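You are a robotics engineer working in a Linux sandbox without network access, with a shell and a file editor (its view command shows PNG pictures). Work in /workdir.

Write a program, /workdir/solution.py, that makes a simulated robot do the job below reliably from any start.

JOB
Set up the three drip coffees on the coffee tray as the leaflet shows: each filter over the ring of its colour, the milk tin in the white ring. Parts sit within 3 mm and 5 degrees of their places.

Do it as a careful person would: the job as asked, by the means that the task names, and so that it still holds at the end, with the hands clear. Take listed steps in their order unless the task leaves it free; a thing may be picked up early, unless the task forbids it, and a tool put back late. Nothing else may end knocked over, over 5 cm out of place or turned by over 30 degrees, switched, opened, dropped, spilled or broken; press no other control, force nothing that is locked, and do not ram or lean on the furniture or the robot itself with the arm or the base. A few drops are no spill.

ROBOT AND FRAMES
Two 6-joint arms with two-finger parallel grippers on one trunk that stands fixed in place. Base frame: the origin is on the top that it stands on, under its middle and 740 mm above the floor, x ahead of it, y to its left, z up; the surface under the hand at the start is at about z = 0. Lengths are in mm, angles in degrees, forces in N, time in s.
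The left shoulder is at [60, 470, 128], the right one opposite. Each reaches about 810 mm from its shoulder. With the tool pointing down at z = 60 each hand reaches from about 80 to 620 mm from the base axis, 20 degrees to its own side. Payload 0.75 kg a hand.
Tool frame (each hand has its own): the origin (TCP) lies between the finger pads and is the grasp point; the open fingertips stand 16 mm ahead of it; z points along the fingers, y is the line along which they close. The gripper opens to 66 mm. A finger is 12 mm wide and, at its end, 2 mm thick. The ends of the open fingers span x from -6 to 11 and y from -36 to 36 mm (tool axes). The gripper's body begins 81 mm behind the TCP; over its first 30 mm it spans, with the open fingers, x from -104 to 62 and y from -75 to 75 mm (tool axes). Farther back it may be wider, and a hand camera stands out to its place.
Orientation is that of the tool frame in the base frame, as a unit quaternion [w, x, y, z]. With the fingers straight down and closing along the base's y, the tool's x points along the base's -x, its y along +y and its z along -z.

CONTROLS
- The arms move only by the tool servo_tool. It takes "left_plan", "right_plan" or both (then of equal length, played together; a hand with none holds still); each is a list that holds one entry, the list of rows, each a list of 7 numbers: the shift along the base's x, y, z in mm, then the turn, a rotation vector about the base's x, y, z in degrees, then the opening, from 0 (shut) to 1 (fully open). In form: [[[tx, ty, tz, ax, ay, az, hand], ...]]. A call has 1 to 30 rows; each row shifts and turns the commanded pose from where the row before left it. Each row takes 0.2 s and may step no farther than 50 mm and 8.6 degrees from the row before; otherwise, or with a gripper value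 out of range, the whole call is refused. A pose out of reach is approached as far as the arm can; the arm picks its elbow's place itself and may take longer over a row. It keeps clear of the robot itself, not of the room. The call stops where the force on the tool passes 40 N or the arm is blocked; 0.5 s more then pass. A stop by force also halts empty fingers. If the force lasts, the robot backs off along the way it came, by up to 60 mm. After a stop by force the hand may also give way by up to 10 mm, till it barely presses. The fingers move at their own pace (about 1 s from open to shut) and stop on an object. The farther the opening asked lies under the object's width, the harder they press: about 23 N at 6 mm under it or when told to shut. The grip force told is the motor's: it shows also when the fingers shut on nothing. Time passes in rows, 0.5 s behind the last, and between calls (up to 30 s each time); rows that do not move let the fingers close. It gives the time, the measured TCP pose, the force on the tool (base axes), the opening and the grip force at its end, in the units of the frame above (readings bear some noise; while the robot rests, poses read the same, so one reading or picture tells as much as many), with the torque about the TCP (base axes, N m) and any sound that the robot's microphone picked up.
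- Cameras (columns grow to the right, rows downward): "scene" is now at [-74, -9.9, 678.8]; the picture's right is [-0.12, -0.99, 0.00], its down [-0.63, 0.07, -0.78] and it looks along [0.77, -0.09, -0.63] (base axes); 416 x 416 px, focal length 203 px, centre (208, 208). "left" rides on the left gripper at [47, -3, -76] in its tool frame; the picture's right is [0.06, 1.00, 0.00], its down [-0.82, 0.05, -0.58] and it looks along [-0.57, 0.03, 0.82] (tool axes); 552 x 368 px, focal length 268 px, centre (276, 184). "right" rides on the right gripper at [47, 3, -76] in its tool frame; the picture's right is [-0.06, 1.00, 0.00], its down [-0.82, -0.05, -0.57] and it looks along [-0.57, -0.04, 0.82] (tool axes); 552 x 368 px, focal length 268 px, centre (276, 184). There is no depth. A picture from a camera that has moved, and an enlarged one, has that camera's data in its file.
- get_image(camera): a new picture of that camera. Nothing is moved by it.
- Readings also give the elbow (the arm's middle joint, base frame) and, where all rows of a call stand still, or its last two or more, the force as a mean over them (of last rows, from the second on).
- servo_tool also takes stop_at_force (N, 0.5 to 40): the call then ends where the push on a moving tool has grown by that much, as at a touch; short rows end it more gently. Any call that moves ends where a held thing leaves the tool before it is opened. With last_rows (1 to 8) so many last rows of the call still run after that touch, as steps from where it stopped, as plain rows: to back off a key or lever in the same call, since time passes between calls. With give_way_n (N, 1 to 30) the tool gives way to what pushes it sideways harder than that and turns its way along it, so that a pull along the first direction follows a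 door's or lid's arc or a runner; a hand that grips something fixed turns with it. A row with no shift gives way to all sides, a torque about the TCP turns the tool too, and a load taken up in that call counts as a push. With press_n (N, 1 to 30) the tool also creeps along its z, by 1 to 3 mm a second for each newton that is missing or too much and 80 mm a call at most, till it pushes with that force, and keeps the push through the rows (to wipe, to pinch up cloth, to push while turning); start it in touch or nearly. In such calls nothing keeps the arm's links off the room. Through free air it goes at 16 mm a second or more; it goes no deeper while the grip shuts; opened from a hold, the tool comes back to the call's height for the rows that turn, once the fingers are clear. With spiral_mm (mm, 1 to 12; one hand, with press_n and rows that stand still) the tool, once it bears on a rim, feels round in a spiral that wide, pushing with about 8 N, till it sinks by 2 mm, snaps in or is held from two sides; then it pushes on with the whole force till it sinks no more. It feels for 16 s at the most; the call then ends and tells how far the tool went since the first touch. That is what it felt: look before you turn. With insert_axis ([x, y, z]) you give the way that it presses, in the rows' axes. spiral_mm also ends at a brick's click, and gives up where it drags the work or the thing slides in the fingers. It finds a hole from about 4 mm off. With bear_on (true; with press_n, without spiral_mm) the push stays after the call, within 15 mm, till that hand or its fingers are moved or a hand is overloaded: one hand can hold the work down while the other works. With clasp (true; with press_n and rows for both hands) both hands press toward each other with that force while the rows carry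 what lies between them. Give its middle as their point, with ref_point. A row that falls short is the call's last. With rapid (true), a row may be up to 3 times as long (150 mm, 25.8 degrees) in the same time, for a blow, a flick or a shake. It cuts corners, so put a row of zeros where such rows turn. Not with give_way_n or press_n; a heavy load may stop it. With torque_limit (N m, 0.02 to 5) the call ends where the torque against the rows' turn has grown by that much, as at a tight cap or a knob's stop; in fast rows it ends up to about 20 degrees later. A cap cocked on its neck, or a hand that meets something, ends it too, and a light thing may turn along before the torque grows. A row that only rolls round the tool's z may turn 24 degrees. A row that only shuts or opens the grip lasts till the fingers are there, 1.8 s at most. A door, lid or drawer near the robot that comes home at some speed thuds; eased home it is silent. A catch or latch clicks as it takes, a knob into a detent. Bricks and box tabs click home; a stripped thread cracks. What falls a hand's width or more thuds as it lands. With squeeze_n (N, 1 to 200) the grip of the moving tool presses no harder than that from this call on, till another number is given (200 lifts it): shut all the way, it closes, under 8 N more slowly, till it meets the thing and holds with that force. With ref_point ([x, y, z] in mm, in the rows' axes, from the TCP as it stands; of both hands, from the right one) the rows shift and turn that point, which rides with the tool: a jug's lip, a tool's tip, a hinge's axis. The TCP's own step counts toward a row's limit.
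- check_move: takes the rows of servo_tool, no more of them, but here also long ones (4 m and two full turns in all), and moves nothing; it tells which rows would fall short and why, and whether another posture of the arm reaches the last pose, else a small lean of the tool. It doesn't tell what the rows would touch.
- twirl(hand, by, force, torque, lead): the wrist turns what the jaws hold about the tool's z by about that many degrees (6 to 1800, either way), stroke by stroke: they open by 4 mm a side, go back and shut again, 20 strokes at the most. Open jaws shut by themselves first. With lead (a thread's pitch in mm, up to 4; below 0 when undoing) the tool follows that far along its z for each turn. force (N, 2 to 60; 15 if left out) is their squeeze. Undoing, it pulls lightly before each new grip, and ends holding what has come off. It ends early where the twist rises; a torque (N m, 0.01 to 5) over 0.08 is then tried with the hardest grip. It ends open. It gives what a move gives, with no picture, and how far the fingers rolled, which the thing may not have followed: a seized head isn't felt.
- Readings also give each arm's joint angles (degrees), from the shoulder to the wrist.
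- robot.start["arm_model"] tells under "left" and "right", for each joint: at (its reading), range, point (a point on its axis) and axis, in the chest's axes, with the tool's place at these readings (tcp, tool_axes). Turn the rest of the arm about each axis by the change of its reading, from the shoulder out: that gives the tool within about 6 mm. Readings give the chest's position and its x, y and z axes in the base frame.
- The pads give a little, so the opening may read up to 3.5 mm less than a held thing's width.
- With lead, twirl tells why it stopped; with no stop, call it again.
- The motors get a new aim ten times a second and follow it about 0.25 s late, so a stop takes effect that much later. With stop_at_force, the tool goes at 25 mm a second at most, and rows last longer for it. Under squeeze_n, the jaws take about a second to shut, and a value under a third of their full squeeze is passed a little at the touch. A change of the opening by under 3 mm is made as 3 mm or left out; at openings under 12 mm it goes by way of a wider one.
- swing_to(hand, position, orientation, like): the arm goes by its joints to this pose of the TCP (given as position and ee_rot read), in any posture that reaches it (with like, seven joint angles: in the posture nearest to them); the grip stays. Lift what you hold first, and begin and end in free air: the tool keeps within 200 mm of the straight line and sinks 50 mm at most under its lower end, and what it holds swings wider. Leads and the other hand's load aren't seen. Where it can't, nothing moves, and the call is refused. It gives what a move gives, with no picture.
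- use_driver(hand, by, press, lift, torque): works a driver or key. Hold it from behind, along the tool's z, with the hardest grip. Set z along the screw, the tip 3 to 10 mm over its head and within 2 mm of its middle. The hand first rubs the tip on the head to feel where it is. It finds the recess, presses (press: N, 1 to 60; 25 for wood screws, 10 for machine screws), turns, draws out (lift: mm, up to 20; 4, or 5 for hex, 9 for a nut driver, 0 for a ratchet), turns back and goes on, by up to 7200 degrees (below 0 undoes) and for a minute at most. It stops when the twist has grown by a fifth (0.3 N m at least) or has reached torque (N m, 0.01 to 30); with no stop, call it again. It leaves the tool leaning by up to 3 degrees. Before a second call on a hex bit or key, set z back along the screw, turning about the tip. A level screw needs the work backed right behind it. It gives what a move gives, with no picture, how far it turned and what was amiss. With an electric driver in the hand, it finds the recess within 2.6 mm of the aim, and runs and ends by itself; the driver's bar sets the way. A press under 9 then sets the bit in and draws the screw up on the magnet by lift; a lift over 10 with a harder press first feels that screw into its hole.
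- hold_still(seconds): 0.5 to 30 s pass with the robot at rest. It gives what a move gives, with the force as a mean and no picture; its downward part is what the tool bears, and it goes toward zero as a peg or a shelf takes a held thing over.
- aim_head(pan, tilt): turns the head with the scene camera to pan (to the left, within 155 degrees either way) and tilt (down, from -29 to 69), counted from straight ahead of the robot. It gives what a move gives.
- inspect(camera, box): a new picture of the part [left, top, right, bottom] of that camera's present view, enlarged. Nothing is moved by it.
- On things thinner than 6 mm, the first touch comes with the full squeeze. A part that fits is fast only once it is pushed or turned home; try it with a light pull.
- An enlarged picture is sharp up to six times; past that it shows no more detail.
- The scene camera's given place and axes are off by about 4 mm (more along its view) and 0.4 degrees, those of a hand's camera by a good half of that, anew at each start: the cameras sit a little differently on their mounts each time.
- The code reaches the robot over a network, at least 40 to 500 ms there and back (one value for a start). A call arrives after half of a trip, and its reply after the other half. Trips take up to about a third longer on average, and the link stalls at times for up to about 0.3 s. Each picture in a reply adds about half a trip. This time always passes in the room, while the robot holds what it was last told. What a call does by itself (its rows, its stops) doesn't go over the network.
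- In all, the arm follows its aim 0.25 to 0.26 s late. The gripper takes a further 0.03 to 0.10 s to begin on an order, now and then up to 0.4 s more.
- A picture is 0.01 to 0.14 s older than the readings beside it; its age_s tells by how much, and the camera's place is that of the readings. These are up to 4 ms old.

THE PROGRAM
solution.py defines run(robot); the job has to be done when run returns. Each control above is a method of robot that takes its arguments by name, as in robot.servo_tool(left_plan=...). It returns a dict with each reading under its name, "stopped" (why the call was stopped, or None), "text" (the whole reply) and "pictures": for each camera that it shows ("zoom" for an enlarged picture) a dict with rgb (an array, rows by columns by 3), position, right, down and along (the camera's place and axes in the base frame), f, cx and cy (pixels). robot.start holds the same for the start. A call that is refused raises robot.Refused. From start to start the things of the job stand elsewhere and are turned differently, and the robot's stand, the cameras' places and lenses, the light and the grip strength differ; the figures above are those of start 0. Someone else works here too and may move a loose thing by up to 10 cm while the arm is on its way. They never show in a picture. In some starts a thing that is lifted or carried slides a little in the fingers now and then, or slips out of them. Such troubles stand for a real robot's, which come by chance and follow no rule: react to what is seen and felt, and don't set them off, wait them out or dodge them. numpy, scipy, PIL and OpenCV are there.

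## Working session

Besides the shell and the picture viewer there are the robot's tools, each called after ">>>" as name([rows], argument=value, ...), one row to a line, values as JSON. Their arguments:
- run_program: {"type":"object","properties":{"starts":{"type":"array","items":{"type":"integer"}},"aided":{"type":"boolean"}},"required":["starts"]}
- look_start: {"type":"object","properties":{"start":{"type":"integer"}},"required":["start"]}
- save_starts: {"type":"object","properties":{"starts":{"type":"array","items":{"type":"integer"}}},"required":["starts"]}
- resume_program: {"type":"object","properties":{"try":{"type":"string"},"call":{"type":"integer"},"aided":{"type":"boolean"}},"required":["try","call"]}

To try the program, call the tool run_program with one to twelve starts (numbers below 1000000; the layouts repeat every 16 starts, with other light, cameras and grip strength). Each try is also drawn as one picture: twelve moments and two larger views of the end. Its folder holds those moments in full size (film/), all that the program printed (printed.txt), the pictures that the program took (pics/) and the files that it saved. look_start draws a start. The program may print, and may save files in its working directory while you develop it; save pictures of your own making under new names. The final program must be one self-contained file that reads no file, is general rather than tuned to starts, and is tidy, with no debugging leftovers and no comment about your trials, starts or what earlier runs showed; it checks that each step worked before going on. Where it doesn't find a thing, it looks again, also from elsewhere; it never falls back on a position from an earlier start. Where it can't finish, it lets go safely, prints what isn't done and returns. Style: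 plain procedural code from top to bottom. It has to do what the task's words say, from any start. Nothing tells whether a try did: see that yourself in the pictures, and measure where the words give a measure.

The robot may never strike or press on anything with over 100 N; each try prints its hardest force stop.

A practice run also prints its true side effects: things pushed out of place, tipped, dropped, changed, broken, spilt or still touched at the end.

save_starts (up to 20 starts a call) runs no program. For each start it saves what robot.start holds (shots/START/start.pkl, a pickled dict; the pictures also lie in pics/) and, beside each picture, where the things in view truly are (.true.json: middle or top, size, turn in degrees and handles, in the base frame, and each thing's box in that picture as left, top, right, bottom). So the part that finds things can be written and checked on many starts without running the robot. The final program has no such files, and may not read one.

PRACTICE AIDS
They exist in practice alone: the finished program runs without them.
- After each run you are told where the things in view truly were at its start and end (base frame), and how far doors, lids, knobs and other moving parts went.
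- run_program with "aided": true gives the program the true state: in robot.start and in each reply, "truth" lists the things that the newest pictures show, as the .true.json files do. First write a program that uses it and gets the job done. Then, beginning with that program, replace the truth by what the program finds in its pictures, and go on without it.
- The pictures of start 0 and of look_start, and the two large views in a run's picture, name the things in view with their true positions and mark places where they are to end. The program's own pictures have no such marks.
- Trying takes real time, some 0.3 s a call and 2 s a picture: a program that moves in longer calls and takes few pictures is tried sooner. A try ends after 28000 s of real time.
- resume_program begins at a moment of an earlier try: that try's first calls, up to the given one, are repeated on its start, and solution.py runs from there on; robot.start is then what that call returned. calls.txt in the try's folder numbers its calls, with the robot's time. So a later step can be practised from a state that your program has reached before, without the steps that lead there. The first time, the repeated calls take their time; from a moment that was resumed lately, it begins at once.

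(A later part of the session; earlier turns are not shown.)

```bash
cd /workdir; cat src/e_survey.py
```

```text
# ---------------------------------------------------------------- finding things

COLOURS, COLOURED = ("teal", "gold", "red"), ("plate", "chamber", "lid")
HUES = {"red": 0, "gold": 45, "teal": 182}
# Circles (radius, height) on the faces that show a part's colour.
PAINTED = {"plate": [(34, 8)], "chamber": [(28.4, 52)], "lid": [(21, 12), (14, 0)],
           "ring": [(28.7, 12)], "disc": [(14, 3), (14, 0)], "tin": [(14, 52)], "glass": [(27, 45)]}
BLUE_PRINT, RED_PRINT = ([(25, z) for z in heights] for heights in (range(30, 37), range(16, 23)))
COUNT = {"tin": 1, "glass": 3, "plate": 3, "chamber": 3, "disc": 3, "lid": 3}
FOOT = 24.0
# How far from upright a part comes to lie when it falls over, in degrees.
FALLEN = {"glass": (87,), "tin": (90,), "plate": (), "chamber": (71, 90), "disc": (122,), "lid": (139,)}
MAT_FROM, MAT_TO, MAT_TOP = np.array([-139.5, -399]), np.array([178.5, 399]), 8.0
TRAY_HALF, TRAY_TOP, RING_OFFSET = 102.5, 22.0, 52.0
WORK_AREA = np.array([[270.0, -600], [720, 430]])
SCAN_STEP = 2.0
TABLE_AREA = np.array([[-120.0, -630], [700, 620]])


def stitched(whole, tiles):
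    """Enlarged pictures of one view as one picture, each as bright as the whole view."""
    f = tiles[0]["f"]
    corner = np.min([[-tile["cx"], -tile["cy"]] for tile in tiles], 0)
    size = np.max([tile["rgb"].shape[1::-1] - np.array([tile["cx"], tile["cy"]])
                   for tile in tiles], 0) - corner
    size = tuple(int(side) for side in size)
    total, weights = 0, 1e-6
    for tile in tiles:
        height, width = tile["rgb"].shape[:2]
        scale = f / whole["f"]
        left, top = np.rint([whole["cx"] - tile["cx"] / scale, whole["cy"] - tile["cy"] / scale])
        crop = whole["rgb"][int(top):int(top + height / scale), int(left):int(left + width / scale)]
        levels = np.linspace(5, 95, 5)
        toned = np.interp(tile["rgb"], np.r_[0, np.percentile(tile["rgb"], levels), 256],
                          np.r_[0, np.percentile(crop, levels), 256]).astype(np.float32)
        rows, columns = np.arange(height), np.arange(width)
        feather = np.outer(np.minimum(rows, rows[::-1]) + 0.1,
                           np.minimum(columns, columns[::-1]) + 0.1).astype(np.float32)
        shift = np.c_[np.eye(2), -np.array([tile["cx"], tile["cy"]]) - corner]
        weight = cv2.warpAffine(feather, shift, size)[..., None]
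        total = total + weight * cv2.warpAffine(toned, shift, size, borderMode=cv2.BORDER_REPLICATE)
        weights = weights + weight
    return dict(tiles[0], rgb=np.uint8(np.minimum(total / weights + 0.5, 255)),
                cx=-corner[0], cy=-corner[1])


def head_tiles(robot, world, corners, side):
    """Enlarged pictures from the head that hold all the given points, each so many pixels wide."""
    pixels = project(world["head"], corners)
    low, high = pixels.min(0), pixels.max(0)
    counts = np.ceil((high - low) / (side - 2)).astype(int)
    stride = np.minimum(side - 2, (high - low - side).clip(0) / np.maximum(counts - 1, 1))
    last = np.array(world["head"]["rgb"].shape[1::-1]) - side
    tiles = []
    for cell in np.ndindex(*counts):
        first = (low + high - side) / 2 + stride * (np.array(cell) - (counts - 1) / 2)
        left, top = (int(v) for v in np.clip(first, 0, last))
        reply = robot.inspect(camera="scene", box=[left, top, left + side, top + side])
        tiles.append(reply["pictures"]["zoom"])
    return tiles


def head_view(world, picture):
    return dict(view_of(picture), p=world["head"]["p"], R=world["head"]["R"])


def box_corners(low, high):
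    return np.array(list(itertools.product(*zip(low, high))), float)


def tints_of(view, part, parts):
    """How strongly the part's painted face shows each of the colours."""
    tones = tones_on(view, part, parts, PAINTED[part["kind"]])
    if len(tones) < 3:
        return dict.fromkeys(HUES, 0)
    hue, saturation, _ = cv2.cvtColor(tones[None], cv2.COLOR_RGB2HSV)[0].T
    apart = {colour: (hue - middle + 180) % 360 - 180 for colour, middle in HUES.items()}
    return {colour: np.percentile(saturation * np.exp(-(apart[colour] / 30) ** 2), 60)
            for colour in HUES}


def read_label(view, tin, parts):
    """Turns a tin end for end if its label shows the red print over the blue."""
    bands = [tones_on(view, tin, parts, circles) for circles in (BLUE_PRINT, RED_PRINT)]
    if min(len(tones) for tones in bands) > 20:
        upper, lower = (np.mean(np.log((tones[:, 2] + 20) / (tones[:, 0] + 20))) for tones in bands)
        if upper < lower - 0.01:
            shift_body(tin, np.r_[0, 0, 0, np.pi * tin["R"][:, 0]], middle_of(tin))


def paint_of(view, part, parts):
    """The part's colour, or None if it is grey or clear."""
    tints = tints_of(view, part, parts)
    colour = max(tints, key=tints.get)
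    return colour if tints[colour] > 0.3 else None


def beyond_mat(mat, places):
    """For each place (x, y), the way to it from the nearest point of the mat."""
    local = (places - mat["p"][:2]) @ mat["R"][:2, :2]
    return (local - np.clip(local, MAT_FROM, MAT_TO)) @ mat["R"][:2, :2].T


def depth_in_mat(mat, place):
    """How far inside the mat's edge a place lies; less than zero outside."""
    local = (place[:2] - mat["p"][:2]) @ mat["R"][:2, :2]
    return min((local - MAT_FROM).min(), (MAT_TO - local).min())


def on_tray(world, places):
    """For each place (x, y), whether it is on the tray, and whether a foot there is on a ring."""
    local = np.abs((places - world["tray"]["p"][:2]) @ world["tray"]["R"][:2, :2])
    from_ring = np.linalg.norm(local - RING_OFFSET, axis=1)
    on = local.max(1) < TRAY_HALF
    return on, on & (from_ring > 4) & (from_ring < RADIUS["ring"] + FOOT)


def resting(world, places):
    """How an upright part rests at each place: on the tray, the mat, its edge or the table."""
    beyond = beyond_mat(world["mat"], places)
    gap = np.linalg.norm(beyond, axis=1)
    tilt = np.where((gap > 0) & (gap < FOOT), np.arcsin(MAT_TOP / (FOOT + gap)), 0)
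    on, on_ring = on_tray(world, places)
    height = np.where(on, TRAY_TOP + 8 * on_ring, np.where(gap > 0, FOOT * np.sin(tilt), MAT_TOP))
    hinge = unit(np.c_[-beyond[:, 1], beyond[:, 0], np.zeros(len(gap))])
    return np.c_[places, height], turn(hinge * tilt[:, None])


def lying_offset(kind, axes):
    """The place of a fallen part with these axes, from the point on the ground under its middle."""
    lowest = (np.array(SHAPES[kind]["solid"]) @ [-np.linalg.norm(axes[:2, 2]), axes[2, 2]]).min()
    return np.r_[-axes[:2, 2] * HEIGHT[kind] / 2, -lowest]


def lying(world, kind, tilt, heading, places):
    """How a fallen part lies with its middle at each place and its top toward the heading."""
    axes = about_z(heading) @ about_y(tilt)
    return resting(world, places)[0] + lying_offset(kind, axes), np.tile(axes, (len(places), 1, 1))


def anywhere(points):
    return np.full(len(points), 0.5)


def changed_at(world, points):
    """For each point, from 0 to 1, whether the head sees something new there."""
    last = np.array(world["changed"].shape[::-1]) - 1
    column, row = np.rint(project(world["head"], points)).astype(int).clip(0, last).T
    return world["changed"][row, column]


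def scan(view, kind, area, poses_at, parts, likely=anywhere):
    """How well a part's outline fits at the likely places of a grid over the area."""
    xs, ys = (np.arange(low, high, SCAN_STEP) for low, high in zip(*area))
    grid = np.stack(np.meshgrid(xs, ys, indexing="ij"), -1)
    chosen = likely(np.insert(grid.reshape(-1, 2), 2, 25, 1)).reshape(grid.shape[:2]) > 0.1
    scores = np.zeros(grid.shape[:2], np.float32)
    for i, j in itertools.product(range(0, len(xs), 35), range(0, len(ys), 35)):
        block = np.s_[i:i + 35, j:j + 35]
        if not chosen[block].any():
            continue
        positions, rotations = poses_at(grid[block][chosen[block]])
        sample = new_part(kind, None, positions.mean(0), rotations[len(rotations) // 2])
        points, tangents = outline(sample, view["p"], 2 * SCAN_STEP)
        seen = ~hidden_by_parts(points, view["p"], [sample] + parts)
        if seen.sum() < 10:
            continue
        _, normals = pixels_and_normals(view, points[seen], tangents[seen])
        local = (points[seen] - sample["p"]) @ sample["R"]
        pixels = project(view, local @ rotations.transpose(0, 2, 1) + positions[:, None])
        scores[block][chosen[block]] = edge_score(view, pixels, normals, 1.5)
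    return grid, scores


def guesses(view, world, kind, area, ways, parts, likely):
    """The part at the places where it fits best, each in the best of the ways that it may rest."""
    grids, scores = zip(*[scan(view, kind, area, way, parts, likely) for way in ways])
    choice, scores = np.argmax(scores, 0), np.max(scores, 0)
    cells = np.argwhere((scores == cv2.dilate(scores, np.ones((11, 11)))) & (scores > 0))
    cells = cells[np.argsort(-scores[tuple(cells.T)])[:40]]
    poses = [ways[choice[i, j]](grids[0][i, j][None]) for i, j in cells]
    found = [new_part(kind, None, position[0], rotation[0]) for position, rotation in poses]
    return [part for part in found if not any(claims_same_place(view, part, other) for other in parts)
            and not all(world.get("leaflet", [[0, 0, 0, 1]]) @ np.r_[middle_of(part), 1] < 0)][:14]


def rests_level(world, part):
    """Whether the part is about upright, and away from the edges that it could lean on."""
    depth = depth_in_mat(world["mat"], part["p"])
    on_ring = on_tray(world, part["p"][None, :2])[1][0]
    off_tray = np.abs((part["p"] - world["tray"]["p"]) @ world["tray"]["R"])[:2].max() - TRAY_HALF
    return (tilt_of(part) < 4 * DEG and not on_ring and not -FOOT - 3 < depth < 4
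            and not -4 < off_tray < RADIUS[part["kind"]])


def freedom(world, part):
    """The unknown for a part at rest: it keeps its height and stays level where it must."""
    if rests_level(world, part):
        return loose([part], [5, 5, 0.2], [0.1, 0.1, 3], part["p"])
    return loose([part], [5, 5, 1.5], [4, 4, 3], part["p"])


def tilts_and_shifts(part, shifts, degrees, tilts):
    """Twists on a grid: shifts along the base's axes, and tilts of the part's own axis."""
    return twist_grid(*[(np.r_[way, 0, 0, 0] * step, count) for way, (step, count) in zip(np.eye(3), shifts)],
                      *[(np.r_[0, 0, 0, hinge] * degrees * DEG, tilts) for hinge in part["R"].T[:2]])


def settle(view, world, part, parts):
    """Fits a part that was roughly found, and returns the share of its outline that fits."""
    if not rests_level(world, part):
        points, tangents = visible_outline(view, part, parts)
        if len(points) > 10:
            pivot = points.mean(0)
            twists = tilts_and_shifts(part, [(1.5, 2)] * 2, 3, 4)
            shift_body(part, best_twist(view, points, tangents, twists, pivot)[0], pivot)
    share, count = fit([(view, part)], [freedom(world, part)], parts, (4, 3, 2, 1.5))[0]
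    return share * min(1, count / 40)


def turn_handles(view, part, parts):
    """Turns a chamber about its axis till its black handles lie where the picture shows them."""
    part["handles"] = False
    angles = np.arange(0, 180, 2) * DEG
    knob = np.array([[side * out, across, HANDLE_HEIGHT + up] for side in (1, -1)
                     for out in (31, 35, 39) for across, up in ((0, 5), (4, 2), (-4, 2), (0, -2))])
    points = np.vstack([knob @ (part["R"] @ about_z(angle)).T + part["p"] for angle in angles])
    pixels = project(view, points)
    seen = (inside(view, pixels, 1) & ~hidden_by_parts(points, view["p"], [part] + parts)
            & ~hidden_by_robot(view, points))
    if seen.mean() < 0.3:
        return
    column, row = np.rint(pixels[seen]).astype(int).T
    tones = view["tones"][row, column]
    light = np.percentile(tones.max(1), 70)
    black = np.exp(-(np.ptp(tones, axis=1) / (0.12 * light)) ** 2 - (tones.max(1) / (0.6 * light)) ** 2)
    votes = np.zeros(len(points))
    votes[seen] = black - 0.15
    votes = votes.reshape(len(angles), -1).sum(1)
    votes = sum(np.roll(votes, shift) for shift in range(-3, 4))
    part["R"], part["handles"] = part["R"] @ about_z(angles[votes.argmax()]), True


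def claims_same_place(view, part, other):
    """Whether two finds overlap in the room, or show as one thing in the picture."""
    apart = np.linalg.norm((middle_of(part) - middle_of(other))[:2])
    if is_fallen(part) or is_fallen(other):
        return apart < 28
    tops = [each["p"] + each["R"][:, 2] * SHAPES[each["kind"]]["rims"][0][1] for each in (part, other)]
    rays = unit(np.array(tops) - view["p"])
    return apart < 40 or np.linalg.norm(rays[0] - rays[1]) * np.linalg.norm(tops[0] - view["p"]) < 14


def standing(world, but=None):
    return [part for part in world["parts"] + list(world["rings"].values()) if part is not but]


def missing_parts(world):
    """The parts whose places aren't known, each as (kind, colour)."""
    wanted = [(kind, colour) for kind, count in COUNT.items()
              for colour in (COLOURS if kind in COLOURED else [None] * count)]
    for part in world["parts"]:
        wanted.remove((part["kind"], part["colour"]))
    return wanted


def find_parts(view, world, area, likely=anywhere, fallen_too=False, least=0.42):
    """Looks for the missing parts in an area. Adds those that fit to the world, and returns them."""
    wanted, known, found, candidates = missing_parts(world), standing(world), [], []
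    for kind in sorted({kind for kind, _ in wanted}):
        candidates += guesses(view, world, kind, area, [partial(resting, world)], known, likely)
        for tilt, headings in itertools.product(FALLEN[kind] * fallen_too, np.arange(36).reshape(3, 12) * 10):
            ways = [partial(lying, world, kind, tilt * DEG, heading * DEG) for heading in headings]
            candidates += guesses(view, world, kind, area, ways, known, likely)[:8]
    stale = candidates
    while wanted and candidates:
        for part in stale:
            part["share"] = settle(view, world, part, known + found)
            part["share"] += 0.3 * (likely(skin_in_place(part)).mean() - 0.5)
            part["share"] -= 0.15 * sum(np.linalg.norm(middle_of(part) - middle_of(other)) < 15
                                       for other in world["lost"] if other["kind"] == part["kind"])
            part["colour"] = paint_of(view, part, known + found)
            if (part["kind"], part["colour"]) == ("glass", "teal") or (
                    part["kind"] not in COLOURED and part["colour"] and is_fallen(part)):
                part["colour"], part["share"] = None, 0.8 * part["share"]
        fitting = [part for part in candidates if (part["kind"], part["colour"]) in wanted]
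        best = max(fitting, key=lambda part: part["share"], default=None)
        if best is None or best["share"] < least:
            break
        found.append(best)
        wanted.remove((best["kind"], best["colour"]))
        candidates = [part for part in candidates if not claims_same_place(view, part, best)
                      and any(part["kind"] == kind for kind, _ in wanted)]
        stale = [part for part in candidates if np.linalg.norm(part["p"] - best["p"]) < 130]
    world["parts"] += found
    for part in found:
        if part["kind"] == "chamber":
            turn_handles(view, part, standing(world, part))
        if part["kind"] == "tin" and is_fallen(part):
            read_label(view, part, standing(world, part))
    return found


def level_at(height):
    return lambda places: (np.c_[places, np.full(len(places), height)],
                           np.tile(np.eye(3), (len(places), 1, 1)))


def find_rings(view, parts):
    """The tray's four rings by colour, and the tray's middle and axes; None if unclear."""
    grid, scores = scan(view, "ring", [[330, -330], [660, 280]], level_at(TRAY_TOP), parts)
    corners = box_corners([-RING_OFFSET] * 2, [RING_OFFSET] * 2)
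    best = (-np.inf,)
    for yaw in np.arange(-45, 45, 1.5) * DEG:
        offsets = corners @ about_z(yaw)[:2, :2].T
        total = sum(cv2.warpAffine(scores, np.c_[np.eye(2), -offset[::-1] / SCAN_STEP], scores.shape[::-1])
                    for offset in offsets)
        best = max(best, (total.max(), yaw, total.argmax()))
    tray = new_part("tray", None, [*grid.reshape(-1, 2)[best[2]], TRAY_TOP], about_z(best[1]))
    rings = [new_part("ring", None, tray["p"] + tray["R"][:, :2] @ corner) for corner in corners]
    body = loose(rings + [tray], [5, 5, 0.1], [0.05, 0.05, 3], tray["p"])
    support = fit([(view, ring) for ring in rings], [body], parts, (5, 4, 3, 2))
    if np.mean([share for share, _ in support]) < 0.35:
        return None
    tints = [tints_of(view, ring, parts) for ring in rings]
    colours = max(itertools.permutations(COLOURS + ("white",)),
                  key=lambda order: sum(tint.get(colour, 0) for tint, colour in zip(tints, order)))
    for ring, colour in zip(rings, colours):
        ring["colour"] = colour
    return dict(zip(colours, rings)), tray


def find_mat(view, tray):
    """The mat, which lies under the tray."""
    mat = new_part("mat", None, [*tray["p"][:2], MAT_TOP], tray["R"])
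    corners = np.c_[box_corners(MAT_FROM, MAT_TO), np.zeros(4)]
    mat["lines"] = corners[[[0, 1], [1, 3], [3, 2], [2, 0]]]
    steps = np.diag([1, 1, 0, 0, 0, 0.25 * DEG])
    twists = twist_grid((steps[0], 8), (steps[1], 8), (steps[5], 8))
    twist, _ = best_twist(view, *visible_outline(view, mat, []), twists, mat["p"], 1.5)
    shift_body(mat, twist, mat["p"])
    return mat


def find_leaflet(whole):
    """The leaflet's stand as a block, found by the outline of its foot."""
    foot = new_part("stand", None, [200, -30, 0])
    corners = np.c_[box_corners([-95, -210], [95, 210]), np.zeros(4)]
    foot["lines"] = corners[[[0, 1], [1, 3], [3, 2], [2, 0]]]
    steps = np.diag([3, 3, 0, 0, 0, 1.5 * DEG])
    twists = twist_grid((steps[0], 12), (steps[1], 55), (steps[5], 8))
    twist, _ = best_twist(whole, *visible_outline(whole, foot, []), twists, foot["p"])
    shift_body(foot, twist, foot["p"])
    wedge = slab((0, -100, 105, -215, 215), (272, -75, -40, -215, 215))
    return placed_planes(planes_of(wedge), foot["p"], foot["R"])


def refine_head(view, world, with_mat):
    """Corrects the head camera's height and tilt, by the things that lie level."""
    fixed = list(world["rings"].values()) + [world["mat"]] * with_mat
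    unknowns = [loose([view], [0.1, 0.1, 6], [0.5, 0.5, 0.01], world["tray"]["p"]),
                loose(list(world["rings"].values()) + [world["tray"]], [5, 5, 0.05],
                      [0.02, 0.02, 2], world["tray"]["p"]),
                loose([world["mat"]], [5, 5, 0.05], [0.02, 0.02, 2], world["mat"]["p"])]
    unknowns += [freedom(world, part) for part in world["parts"]]
    fit([(view, part) for part in fixed + world["parts"]], unknowns, world["parts"],
        (5, 4, 3, 2, 2, 1.5, 1.5))
    world["head"].update(p=view["p"], R=view["R"])
```

```bash
cd /workdir; cat src/f_plan.py
```

```text
# ---------------------------------------------------------------- planning

# For each kind: how low the fingertips go on it, the top and the width of what they
# pinch, and how far the fingers open to take it and to let it go.
GRIPS = {"glass": (65, 80, 57.5, 66, 66), "tin": (35, 52, 50, 66, 62),
         "plate": (10, 17, 56, 66, 66), "chamber": (47, 62, 57, 66, 66),
         "disc": (23.5, 32, 12.8, 34, 18), "lid": (18, 29, 15, 36, 28)}
# The same for a fallen part, which is taken from the side, round its body or its rim.
SIDE_GRIPS = {"glass": (45, 70, 56, 66, 66), "tin": (20, 45, 50, 66, 66),
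              "chamber": (19, 42, 57, 66, 66), "disc": (-10.5, 40, 48, 62, 62),
              "lid": (-5, 40, 59.5, 66, 66)}
# For each kind: what it sits in, its height over that part's underside, how deep it dips
# in, and how far from that part's middle it may be aimed.
SEATS = {"tin": ("ring", 0, 12, 0), "glass": ("ring", 0, 12, 0), "plate": ("glass", 73.5, 6.5, 1.5),
         "chamber": ("plate", 8.5, 8.5, 0.9), "disc": ("chamber", 22, 40, 0.5),
         "lid": ("chamber", 56, 6, 0.7)}
STEPS = [("tin", "glass"), ("plate",), ("chamber",), ("disc",), ("lid",)]
LEANS = np.array([0, 8, 14, 19, 24, 28, 32, 36, 40, 44, 48, 52, 56, 60, 64, 68]) * DEG
SIDE_LEANS = np.array([72, 80, 88, 96, 104, 120, 136, 152, 168]) * DEG
SWERVES = np.arange(-96, 97, 12) * DEG
BACK_OFF, LIFT, HOVER = 50.0, 16.0, 10.0
SPARE_REACH, AMPLE_ROOM = 7.0, 16.0
EXTRA_MOVE, AWKWARD = 3.0, 12.0


def distance_map(profile):
    """The distance from a part over (height + 100, radius), at two cells a millimetre."""
    free = np.ones((560, 280), np.uint8)
    cv2.fillPoly(free, [np.int32(np.rint(np.array(profile) * 2 + [0, 200]))], 0)
    return cv2.distanceTransform(free, cv2.DIST_L2, cv2.DIST_MASK_PRECISE) / 2


DISTANCES = {kind: distance_map(shape["solid"]) for kind, shape in SHAPES.items()}


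def clearance(points, margins, parts, blocks=()):
    """For each row of points, the least distance to the parts and blocks, less the margins."""
    shape, points = points.shape[:2], points.reshape(-1, 3)
    margins = np.tile(margins, shape[0])
    gaps = margins + AMPLE_ROOM
    for planes in blocks:
        gaps = np.minimum(gaps, (planes[:, :3] @ points.T + planes[:, 3:]).max(0))
    beyond = np.sum(points ** 2, 1) - (gaps.clip(0) + 52) ** 2
    for part in parts:
        middle = middle_of(part)
        near = np.flatnonzero(beyond + middle @ middle < points @ (2 * middle))
        for kind, origin, axes in pieces_of(part) if len(near) else []:
            local = (points[near] - origin) @ axes
            row = np.clip(2 * local[:, 2] + 200.5, 0, 559).astype(int)
            column = np.minimum(2 * np.hypot(local[:, 0], local[:, 1]) + 0.5, 279).astype(int)
            gaps[near] = np.minimum(gaps[near], DISTANCES[kind][row, column])
    return (gaps - margins).reshape(shape).min(1)


def ground_of(world):
    """The table, the robot's own feet, the mat and the tray, as blocks."""
    mat = slab(*[(z, MAT_FROM[0], MAT_TO[0], MAT_FROM[1], MAT_TO[1]) for z in (0, -50)])
    tray = slab(*[(z, -TRAY_HALF, TRAY_HALF, -TRAY_HALF, TRAY_HALF) for z in (0, -50)])
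    stands = [planes_of(box_corners(foot - [half, half, 200], foot + [half, half, 0]))
              for foot, half in ((SHOULDER["left"] - 40 * UP, 90), (SHOULDER["right"] - 40 * UP, 90), (POST_TOP, 60))]
    return [np.array([[0, 0, 1.0, 0]])] + stands + [
        placed_planes(planes_of(corners), world[name]["p"], world[name]["R"])
        for name, corners in (("mat", mat), ("tray", tray))]


def robot_points(hand, poses, opening, load=None):
    """Points on the arm and its load at each pose, and the room that each point needs."""
    load = np.zeros((0, 3)) if load is None else load
    finger = FINGER_SKIN + [0, opening / 2, 0]
    finger_margin = 1 + np.clip(-10 - FINGER_SKIN[:, 2], 0, 50) / 10
    tool = np.vstack([finger, finger * [1, -1, 1], GRIPPER_SKIN, load])
    margins = np.r_[finger_margin, finger_margin, np.full(len(GRIPPER_SKIN), 7.0), np.zeros(len(load)),
                    np.full(10, 18.0), np.linspace(52, 36, 10)]
    shares = np.linspace(0, 1, 10)[:, None]
    points = []
    for position, axes in poses:
        q, _ = inverse(hand, position, axes)
        beam = about_z(q[0]) @ about_y(q[1])[:, 2] * UPPER_ARM
        shoulder, elbow, wrist = forward(hand, q)[3][1:4]
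        points.append(np.vstack([tool @ axes.T + position, shoulder + (0.3 + 0.7 * shares) * beam,
                                 elbow + shares * (wrist - elbow)]))
    return np.array(points), margins


def heading_of(hand, position):
    return np.arctan2(position[1] - SHOULDER[hand][1], position[0] - SHOULDER[hand][0])


def nearer_hand(place):
    return min(HANDS, key=lambda hand: np.linalg.norm(place - SHOULDER[hand]))


def yaw_of(axes):
    return np.arctan2(axes[1, 0], axes[0, 0])


def aligning(start, end):
    """The least turn that takes one direction to another."""
    hinge = np.cross(start, end)
    return turn(unit(hinge) * np.arctan2(np.linalg.norm(hinge), start @ end))


def shifted(pose, shift):
    return pose[0] + shift, pose[1]


def backed_off(pose, distance):
    return shifted(pose, -distance * pose[1][:, 2])


def grip_of(part, lean):
    return (SIDE_GRIPS if lean > LEANS[-1] else GRIPS)[part["kind"]]


def gripping(part, lean, azimuth):
    """The tool's pose that pinches the part in the middle of the pads.

    The lean and the azimuth count as if the part stood upright.
    """
    low, top = grip_of(part, lean)[:2]
    pad = PAD @ pointing(0, lean).T
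    height = low - pad[:, 2].min()
    ahead = pad[pad[:, 2] + height < top, 0].mean()
    frame = aligning(UP, part["R"][:, 2]) @ about_z(azimuth)
    return part["p"] + frame @ [-ahead, 0, height], frame @ pointing(0, lean)


def hold_of(pose, part):
    """The part's place and axes in the tool's frame."""
    return (part["p"] - pose[0]) @ pose[1], pose[1].T @ part["R"]


def pose_cost(hand, pose, rise, opening, touching, others, world):
    """How awkward it is to work at this pose, from above and from behind; None if it can't be."""
    poses = [backed_off(pose, share * BACK_OFF) for share in (0, 0.2, 0.5, 1)] + [shifted(pose, rise * UP)]
    reach = min(reach_left(hand, poses[k]) for k in (4, 0, 3))
    if reach < SPARE_REACH:
        return None
    points, margins = robot_points(hand, poses, opening)
    snug = clearance(points[:3], margins, touching, world["ground"]).min()
    if snug < 0 and clearance(points[:3], margins / 2, touching, world["ground"]).min() < 0:
        return None
    room = clearance(points, margins, others, [world["leaflet"]]).min()
    if room < 2:
        return None
    return max(0, 14 - room) ** 2 / 15 + max(0, 45 - reach) ** 2 / 220 + 6 * max(0, -snug)


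def tipping(goal, lean):
    """How far a part that is held very much from the side is tipped as it meets the mat."""
    if goal.get("seat") or is_fallen(goal):
        return 0
    return max(0, lean - (60 if HEIGHT[goal["kind"]] > 40 else 52) * DEG)


def setting_down(goal, lean, azimuth):
    """The part as it is let go at the goal. Leaning fingers reach less deep into a chamber."""
    if goal["kind"] == "disc" and goal.get("seat"):
        return dict(goal, p=goal["p"] + UP * np.interp(lean / DEG, [14, 24, 44, 56], [0, 2.5, 9, 13]))
    tipped = tipping(goal, lean)
    return dict(goal, p=goal["p"] + UP * FOOT * np.sin(tipped),
                R=turn(about_z(azimuth)[:, 1] * tipped) @ goal["R"])


def depth_of(part):
    """How deep a part dips into what it sits in."""
    return SEATS[part["kind"]][2] if part.get("seat") else 0


def likeness(move, hand, lean, take):
    """One for the same grip as in that move, falling to zero for a quite different one."""
    apart = np.hypot(lean - move["lean"], (take - move["take"]) / 2)
    return (hand == move["hand"]) * np.exp(-(apart / (12 * DEG)) ** 2)


def upright_grips(part, goal, hand):
    """Ways to hold a standing part, as (effort, lean, azimuth to take it, azimuth to put it)."""
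    farthest = max(np.linalg.norm((body["p"] - SHOULDER[hand])[:2]) for body in (part, goal))
    first, second = heading_of(hand, part["p"]), heading_of(hand, goal["p"])
    for lean, swerve in itertools.product(LEANS, SWERVES):
        if farthest > 600 + 215 * np.sin(lean + tilt_of(part)):
            continue
        fall = setting_down(goal, lean, 0)["p"][2] - goal["p"][2]
        turned = first + swerve + yaw_of(goal["R"]) - yaw_of(part["R"]) - second
        for last in [(turned + np.pi / 2) % np.pi - np.pi / 2] if part["kind"] == "chamber" else SWERVES[3:-3]:
            effort = (8 + 10 * lean ** 2) * lean ** 2 + 2.5 * swerve ** 2 + 6 * last ** 2 + fall
            yield effort, lean, first + swerve, second + last


def side_grips(part, goal, hand):
    """The same for a fallen part, to stand it on the mat or to lay it down elsewhere."""
    most_tipping = (30 if HEIGHT[part["kind"]] > 40 else 53) * DEG
    for lean, roll in itertools.product(SIDE_LEANS, SWERVES[4:-4]):
        if goal.get("seat") or tipping(goal, lean) > most_tipping:
            continue
        effort = 10 * tipping(goal, lean) + 4 * (lean - tilt_of(part)) ** 2 + 6 * roll ** 2
        if is_fallen(goal):
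            yield effort, lean, top_heading(part) + roll, top_heading(goal) + roll
        else:
            for last in SWERVES[4:-4:2]:
                yield effort + 6 * last ** 2, lean, top_heading(part) + roll, heading_of(hand, goal["p"]) + last


def moves_for(world, part, goal, others, hands=HANDS):
    """The ways for one hand to take the part to the goal, from the easiest on."""
    seat, under = goal.get("seat"), [other for other in others if other is part.get("seat")]
    near_goal = [other for other in others if other is not seat]
    near_part = [other for other in others if other is not part.get("seat")]
    grips = [(effort + 8 * sum(likeness(move, hand, lean, take) for move in part.get("failed", [])),
              hand, lean, take, put) for hand in hands
             for effort, lean, take, put in (side_grips if is_fallen(part) else upright_grips)(part, goal, hand)]
    costs, ready = {}, []
    for effort, hand, lean, take, put in sorted(grips) + [(np.inf,) + (None,) * 4]:
        ready.sort(key=lambda move: move["cost"])
        while ready and ready[0]["cost"] <= effort:
            yield ready.pop(0)
        if hand is None:
            break
        _, _, _, wide, release = grip_of(part, lean)
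        landed = setting_down(goal, lean, put)
        rise = HOVER + max(0, goal["p"][2] + depth_of(goal) - landed["p"][2])
        if ("put", hand, lean, put) not in costs:
            costs["put", hand, lean, put] = pose_cost(
                hand, gripping(landed, lean, put), rise, release,
                [landed] + [seat] * (seat is not None), near_goal, world)
        if costs["put", hand, lean, put] is None:
            continue
        if ("take", hand, lean, take) not in costs:
            costs["take", hand, lean, take] = pose_cost(
                hand, gripping(part, lean, take), LIFT + depth_of(part), wide, [part] + under, near_part, world)
        if costs["take", hand, lean, take] is not None:
            cost = effort + costs["put", hand, lean, put] + costs["take", hand, lean, take]
            ready.append({"cost": cost, "hand": hand, "lean": lean, "take": take, "put": put,
                          "part": part, "goal": landed, "rise": rise})


def lean_and_roll(hand, pose):
    """The tool's heading from the shoulder, its lean as a turn seen from there, and its roll."""
    heading = heading_of(hand, pose[0])
    axes = about_z(-heading) @ pose[1]
    lean = aligning(-UP, axes[:, 2])
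    return np.r_[heading, turn_of(lean), yaw_of(lean.T @ axes @ pointing(0, 0).T)]


def poses_between(hand, start, end, shares):
    """Poses on the straight way; the tool turns the way that the wrist can follow."""
    first, last = lean_and_roll(hand, start), lean_and_roll(hand, end)
    return [(start[0] + share * (end[0] - start[0]), about_z(angles[0]) @ turn(angles[1:4]) @ pointing(angles[4], 0))
            for share, angles in zip(shares, first + np.outer(shares, last - first))]


def distance_between(start, end):
    """The way from pose to pose, with a degree of turn counted as four millimetres."""
    return max(np.linalg.norm(end[0] - start[0]),
               4 * np.linalg.norm(turn_of(end[1] @ start[1].T)) / DEG)


def raised(hand, pose, height, drawn_in):
    """The pose lifted to a height, and drawn in as far as it must be to stay in reach."""
    inward = -about_z(heading_of(hand, pose[0]))[:, 0]
    pose = shifted(pose, max(0, height - pose[0][2]) * UP + drawn_in * inward)
    for _ in range(12):
        missing = SPARE_REACH - inverse(hand, *pose)[1]
        if missing <= 0:
            break
        pose = shifted(pose, (missing + 2) * inward)
    return pose


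def route(world, hand, start, end, opening, obstacles, load=None):
    """The corners of a low way from pose to pose that keeps clear of things, or None."""
    blocks = world["ground"] + [world["leaflet"]]
    ends = clearance(*robot_points(hand, [start, end], opening, load), obstacles, blocks)
    for wanted, drawn_in, height in itertools.product((14, 7), (0, 60), range(30, 330, 20)):
        if height < min(start[0][2], end[0][2]) - 20:
            continue
        corners = [start, raised(hand, start, height, drawn_in), raised(hand, end, height, drawn_in), end]
        poses = [pose for a, b in zip(corners, corners[1:]) for pose in poses_between(
            hand, a, b, np.linspace(0, 1, int(distance_between(a, b) / 14) + 2)[1:])]
        if min(reach_left(hand, pose) for pose in poses) < min(4, reach_left(hand, start)):
            continue
        places = np.array([pose[0] for pose in poses])
        needed = np.minimum(ends[0] - 1 + 0.25 * np.linalg.norm(places - start[0], axis=1),
                            ends[1] - 1 + 0.25 * np.linalg.norm(places - end[0], axis=1))
        room = clearance(*robot_points(hand, poses, opening, load), obstacles, blocks)
        if (room >= np.minimum(needed, wanted)).all():
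            return corners[1:]
    return None


def load_of(part, hold):
    return skin_of_part(part) @ hold[1].T + hold[0]


def can_carry(world, move, others):
    """Whether there is a way from the lifted part to the place over its goal."""
    taking = gripping(move["part"], move["lean"], move["take"])
    putting = gripping(move["goal"], move["lean"], move["put"])
    load = load_of(move["part"], hold_of(taking, move["part"]))
    return route(world, move["hand"], shifted(taking, (LIFT + depth_of(move["part"])) * UP),
                 shifted(putting, move["rise"] * UP), grip_of(move["part"], move["lean"])[2], others, load) is not None


def best_move(world, part, goal, others, hands=HANDS):
    for move in itertools.islice(moves_for(world, part, goal, others, hands), 0, 24, 3):
        if can_carry(world, move, others):
            return move
    return None


def placed_part(world, kind, ring):
    """The part of this kind that is set up over the ring, or the ring itself."""
    if kind == "ring":
        return world["rings"][ring]
    return next((part for part in world["parts"]
                 if part["kind"] == kind and part.get("ring") == ring), None)


def rings_for(kind):
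    return ("white",) if kind == "tin" else COLOURS


def goal_of(world, kind, ring):
    """Where a part of this kind belongs over the ring, by what stands there so far."""
    below, height, _, play = SEATS[kind]
    seat = placed_part(world, below, ring) or goal_of(world, below, ring)
    inward = (world["rings"][ring]["p"] - seat["p"]) * [1, 1, 0]
    place = seat["p"] + height * UP + unit(inward) * min(play, np.linalg.norm(inward))
    goal = new_part(kind, None, place, world["tray"]["R"] @ about_z(np.pi / 2))
    return dict(goal, seat=seat, ring=ring, handles=True)


def open_goals(world, kinds):
    return [goal_of(world, kind, ring) for kind in kinds for ring in rings_for(kind)
            if placed_part(world, kind, ring) is None]


def foreseen(world, part, goal):
    """What will stand around when the part's turn comes, at the most."""
    step = next(k for k, kinds in enumerate(STEPS) if part["kind"] in kinds)
    earlier = sum(STEPS[:step], ())
    staying = [other for other in standing(world, part)
               if other["kind"] not in earlier or other.get("ring")]
    coming = [other for other in open_goals(world, earlier + STEPS[step])
              if other["ring"] != goal["ring"] or other["kind"] not in (goal["kind"], goal["seat"]["kind"])]
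    return staying + coming


def later_cost(world, part, goal, hands=HANDS):
    """The cost of taking the part straight to its goal when its turn comes."""
    move = best_move(world, part, goal, foreseen(world, part, goal), hands)
    return np.inf if move is None else move["cost"]


def known_cost(world, part, goal):
    costs = part.setdefault("costs", {})
    if goal["ring"] not in costs:
        costs[goal["ring"]] = later_cost(world, part, goal)
    return costs[goal["ring"]]


def pairings(world, kind):
    """The loose parts of a kind, each with its goal and the cost of taking it straight there."""
    parts = [part for part in world["parts"] if part["kind"] == kind and not part.get("ring")]
    goals = open_goals(world, [kind])
    costs = {(i, j): known_cost(world, part, goal) for i, part in enumerate(parts)
             for j, goal in enumerate(goals) if part["colour"] in (None, goal["ring"])}
    orders = [list(enumerate(order)) for order in itertools.permutations(range(len(goals)), len(parts))]
    best = min((order for order in orders if all(pair in costs for pair in order)), default=[],
               key=lambda order: sum(min(costs[i, j], 30) + 0.002 * np.linalg.norm(
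                   parts[i]["p"] - goals[j]["p"]) for i, j in order))
    return [(parts[i], goals[j], costs[i, j]) for i, j in sorted(best, key=lambda pair: pair[1])]


def room_at(world, part, spot):
    """The free room around the part if it stood at the spot."""
    size = 40 if part["kind"] == "chamber" else RADIUS[part["kind"]]
    return min(np.linalg.norm((spot - middle_of(other))[:2]) - RADIUS[other["kind"]]
               for other in world["parts"] + [dict(part, p=np.full(3, 1e4))] if other is not part) - size


def free_spots(world, part):
    """Level places on the mat with room around them, each with the room that it has."""
    mat, tray = world["mat"], world["tray"]
    spots = []
    for x, y in itertools.product(np.arange(MAT_FROM[0] + FOOT + 8, MAT_TO[0] - FOOT - 6, 18),
                                  np.arange(MAT_FROM[1] + FOOT + 8, MAT_TO[1] - FOOT - 6, 18)):
        spot = mat["p"] + mat["R"] @ [x, y, 0]
        off_tray = np.maximum(np.abs((spot - tray["p"]) @ tray["R"])[:2] - TRAY_HALF, 0)
        room = min(np.linalg.norm(off_tray) - RADIUS[part["kind"]], room_at(world, part, spot))
        if room > 8:
            spots.append((spot, room))
    return spots


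def stretch(hand, place):
    """A rough cost of working that far from the shoulder."""
    return (max(0, np.linalg.norm((place - SHOULDER[hand])[:2]) - 540) / 70) ** 2


def stop_at(part, spot, hand, goal):
    """The part as it should stand at a spot for this hand to take it on to the goal."""
    swing = heading_of(hand, spot) - heading_of(hand, goal["p"])
    return dict(part, p=np.array(spot), R=about_z(swing) @ goal["R"], seat=None, ring=None,
                handles=not is_fallen(part))


def parking_move(world, part, goal):
    """A move to a spot on the mat from which the part can later be taken to its goal."""
    guesses = [(min(stretch(first, part["p"]) + stretch(first, spot) for first in HANDS)
                + 2 * stretch(second, spot) + 2 * stretch(second, goal["p"])
                + max(0, 35 - room) / 6 + np.linalg.norm(spot - part["p"]) / 300, second, tuple(spot), room)
               for spot, room in free_spots(world, part) for second in HANDS]
    tried, found = [], []
    for _, second, spot, room in sorted(guesses):
        if len(tried) == 14 or len(found) == 3:
            break
        if any(hand == second and np.hypot(spot[0] - x, spot[1] - y) < 40 for hand, x, y, _ in tried):
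            continue
        tried.append((second, *spot))
        stop = stop_at(part, spot, second, goal)
        move = best_move(world, part, stop, standing(world, part))
        then = dict(world, parts=[stop] + [other for other in world["parts"] if other is not part])
        if move and (onward := later_cost(then, stop, goal, [second])) < np.inf:
            found.append(dict(move, cost=move["cost"] + max(0, 25 - room) / 6 + EXTRA_MOVE + onward))
    return min(found, key=lambda move: move["cost"], default=None)


def shared_stops(world, part, goal):
    """The part as it would stand at spots that both hands reach."""
    spots = sorted(free_spots(world, part), key=lambda pair: max(0, 35 - pair[1]) / 6 + sum(
        stretch(hand, pair[0]) for hand in HANDS))
    spots = [spot for spot, _ in spots[:9:4]]
    if room_at(world, part, world["tray"]["p"]) > 20:
        spots.insert(0, world["tray"]["p"])
    return [stop_at(part, spot, nearer_hand(goal["p"]), goal) for spot in spots]


def laid_at(part, spot, heading):
    """A fallen part as it would lie at a spot, with its top toward the heading."""
    axes = about_z(heading - top_heading(part)) @ part["R"]
    return dict(part, p=spot + lying_offset(part["kind"], axes), R=axes)


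def lying_stops(world, part, _):
    """A fallen part as it would lie at roomy spots in easy reach, turned in several ways."""
    hand = nearer_hand(part["p"])
    spots = sorted(free_spots(world, part), key=lambda pair: max(0, 45 - pair[1]) / 6 + abs(
        np.linalg.norm((pair[0] - SHOULDER[hand])[:2]) - 450) / 50)
    return [laid_at(part, spot, heading_of(hand, spot) + swing * DEG)
            for spot, _ in spots[:9:4] for swing in (110, -110, 0)]


def passing_move(world, part, goal):
    """A move to a stop from which the part can be parked."""
    for stop in (lying_stops if is_fallen(part) else shared_stops)(world, part, goal):
        move = best_move(world, part, stop, standing(world, part))
        then = dict(world, parts=[stop] + [other for other in world["parts"] if other is not part])
        if move and (onward := parking_move(then, stop, goal)):
            return dict(move, cost=move["cost"] + EXTRA_MOVE + onward["cost"])
    return None


def fetching_move(world, part, goal, cost):
    """A first move that makes the part's way to its goal cheaper than the given cost, or None."""
    best = None
    for search in (parking_move, passing_move):
        move = search(world, part, goal) if cost > AWKWARD else None
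        if move and move["cost"] < cost:
            best, cost = move, move["cost"]
    return best


def clearing_move(world, part):
    """A move that takes one of the part's neighbours to a roomy spot farther from it."""
    neighbours = sorted((other for other in world["parts"] if other is not part and not other.get("ring")),
                        key=lambda other: np.linalg.norm(other["p"] - part["p"]))
    for other in neighbours[:3]:
        apart = np.linalg.norm(other["p"] - part["p"])
        spots = sorted((pair for pair in free_spots(world, other)
                        if np.linalg.norm(pair[0] - part["p"]) > apart + 50),
                       key=lambda pair: np.linalg.norm(pair[0] - other["p"]) / 40 - min(pair[1], 35) / 4)
        for spot, _ in spots[:12:4] if apart < 160 else []:
            stop = dict(other, p=spot, R=about_z(yaw_of(other["R"])), seat=None, ring=None)
            if move := best_move(world, other, stop, standing(world, other)):
                return move
    return None


def next_move(world):
    """The next move: setting a part right, fetching one that lies badly, or the leaflet's next part."""
    for part in world["parts"]:
        if part.pop("again", False):
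            goal = goal_of(world, part["kind"], part["ring"])
            if move := best_move(world, part, goal, standing(world, part)):
                return move
    kinds = next((kinds for kinds in STEPS if open_goals(world, kinds)), None)
    if kinds is None:
        return None
    pairs = [pair for step in STEPS for kind in step for pair in pairings(world, kind)]
    for part, goal, _ in pairs:
        if (is_fallen(part) or part["p"][2] > TRAY_TOP - 5) and (move := parking_move(world, part, goal)):
            return move
    for part, goal, cost in pairs:
        if "weighed" not in part["costs"]:
            if move := fetching_move(world, part, goal, cost):
                return move
            part["costs"]["weighed"] = True
    due = [(part, goal) for part, goal, _ in pairs if part["kind"] in kinds]
    for part, goal in due:
        if move := best_move(world, part, goal, standing(world, part)):
            return move
    for part, goal in due:
        if move := fetching_move(world, part, goal, np.inf) or clearing_move(world, part):
            return move
    return None
```

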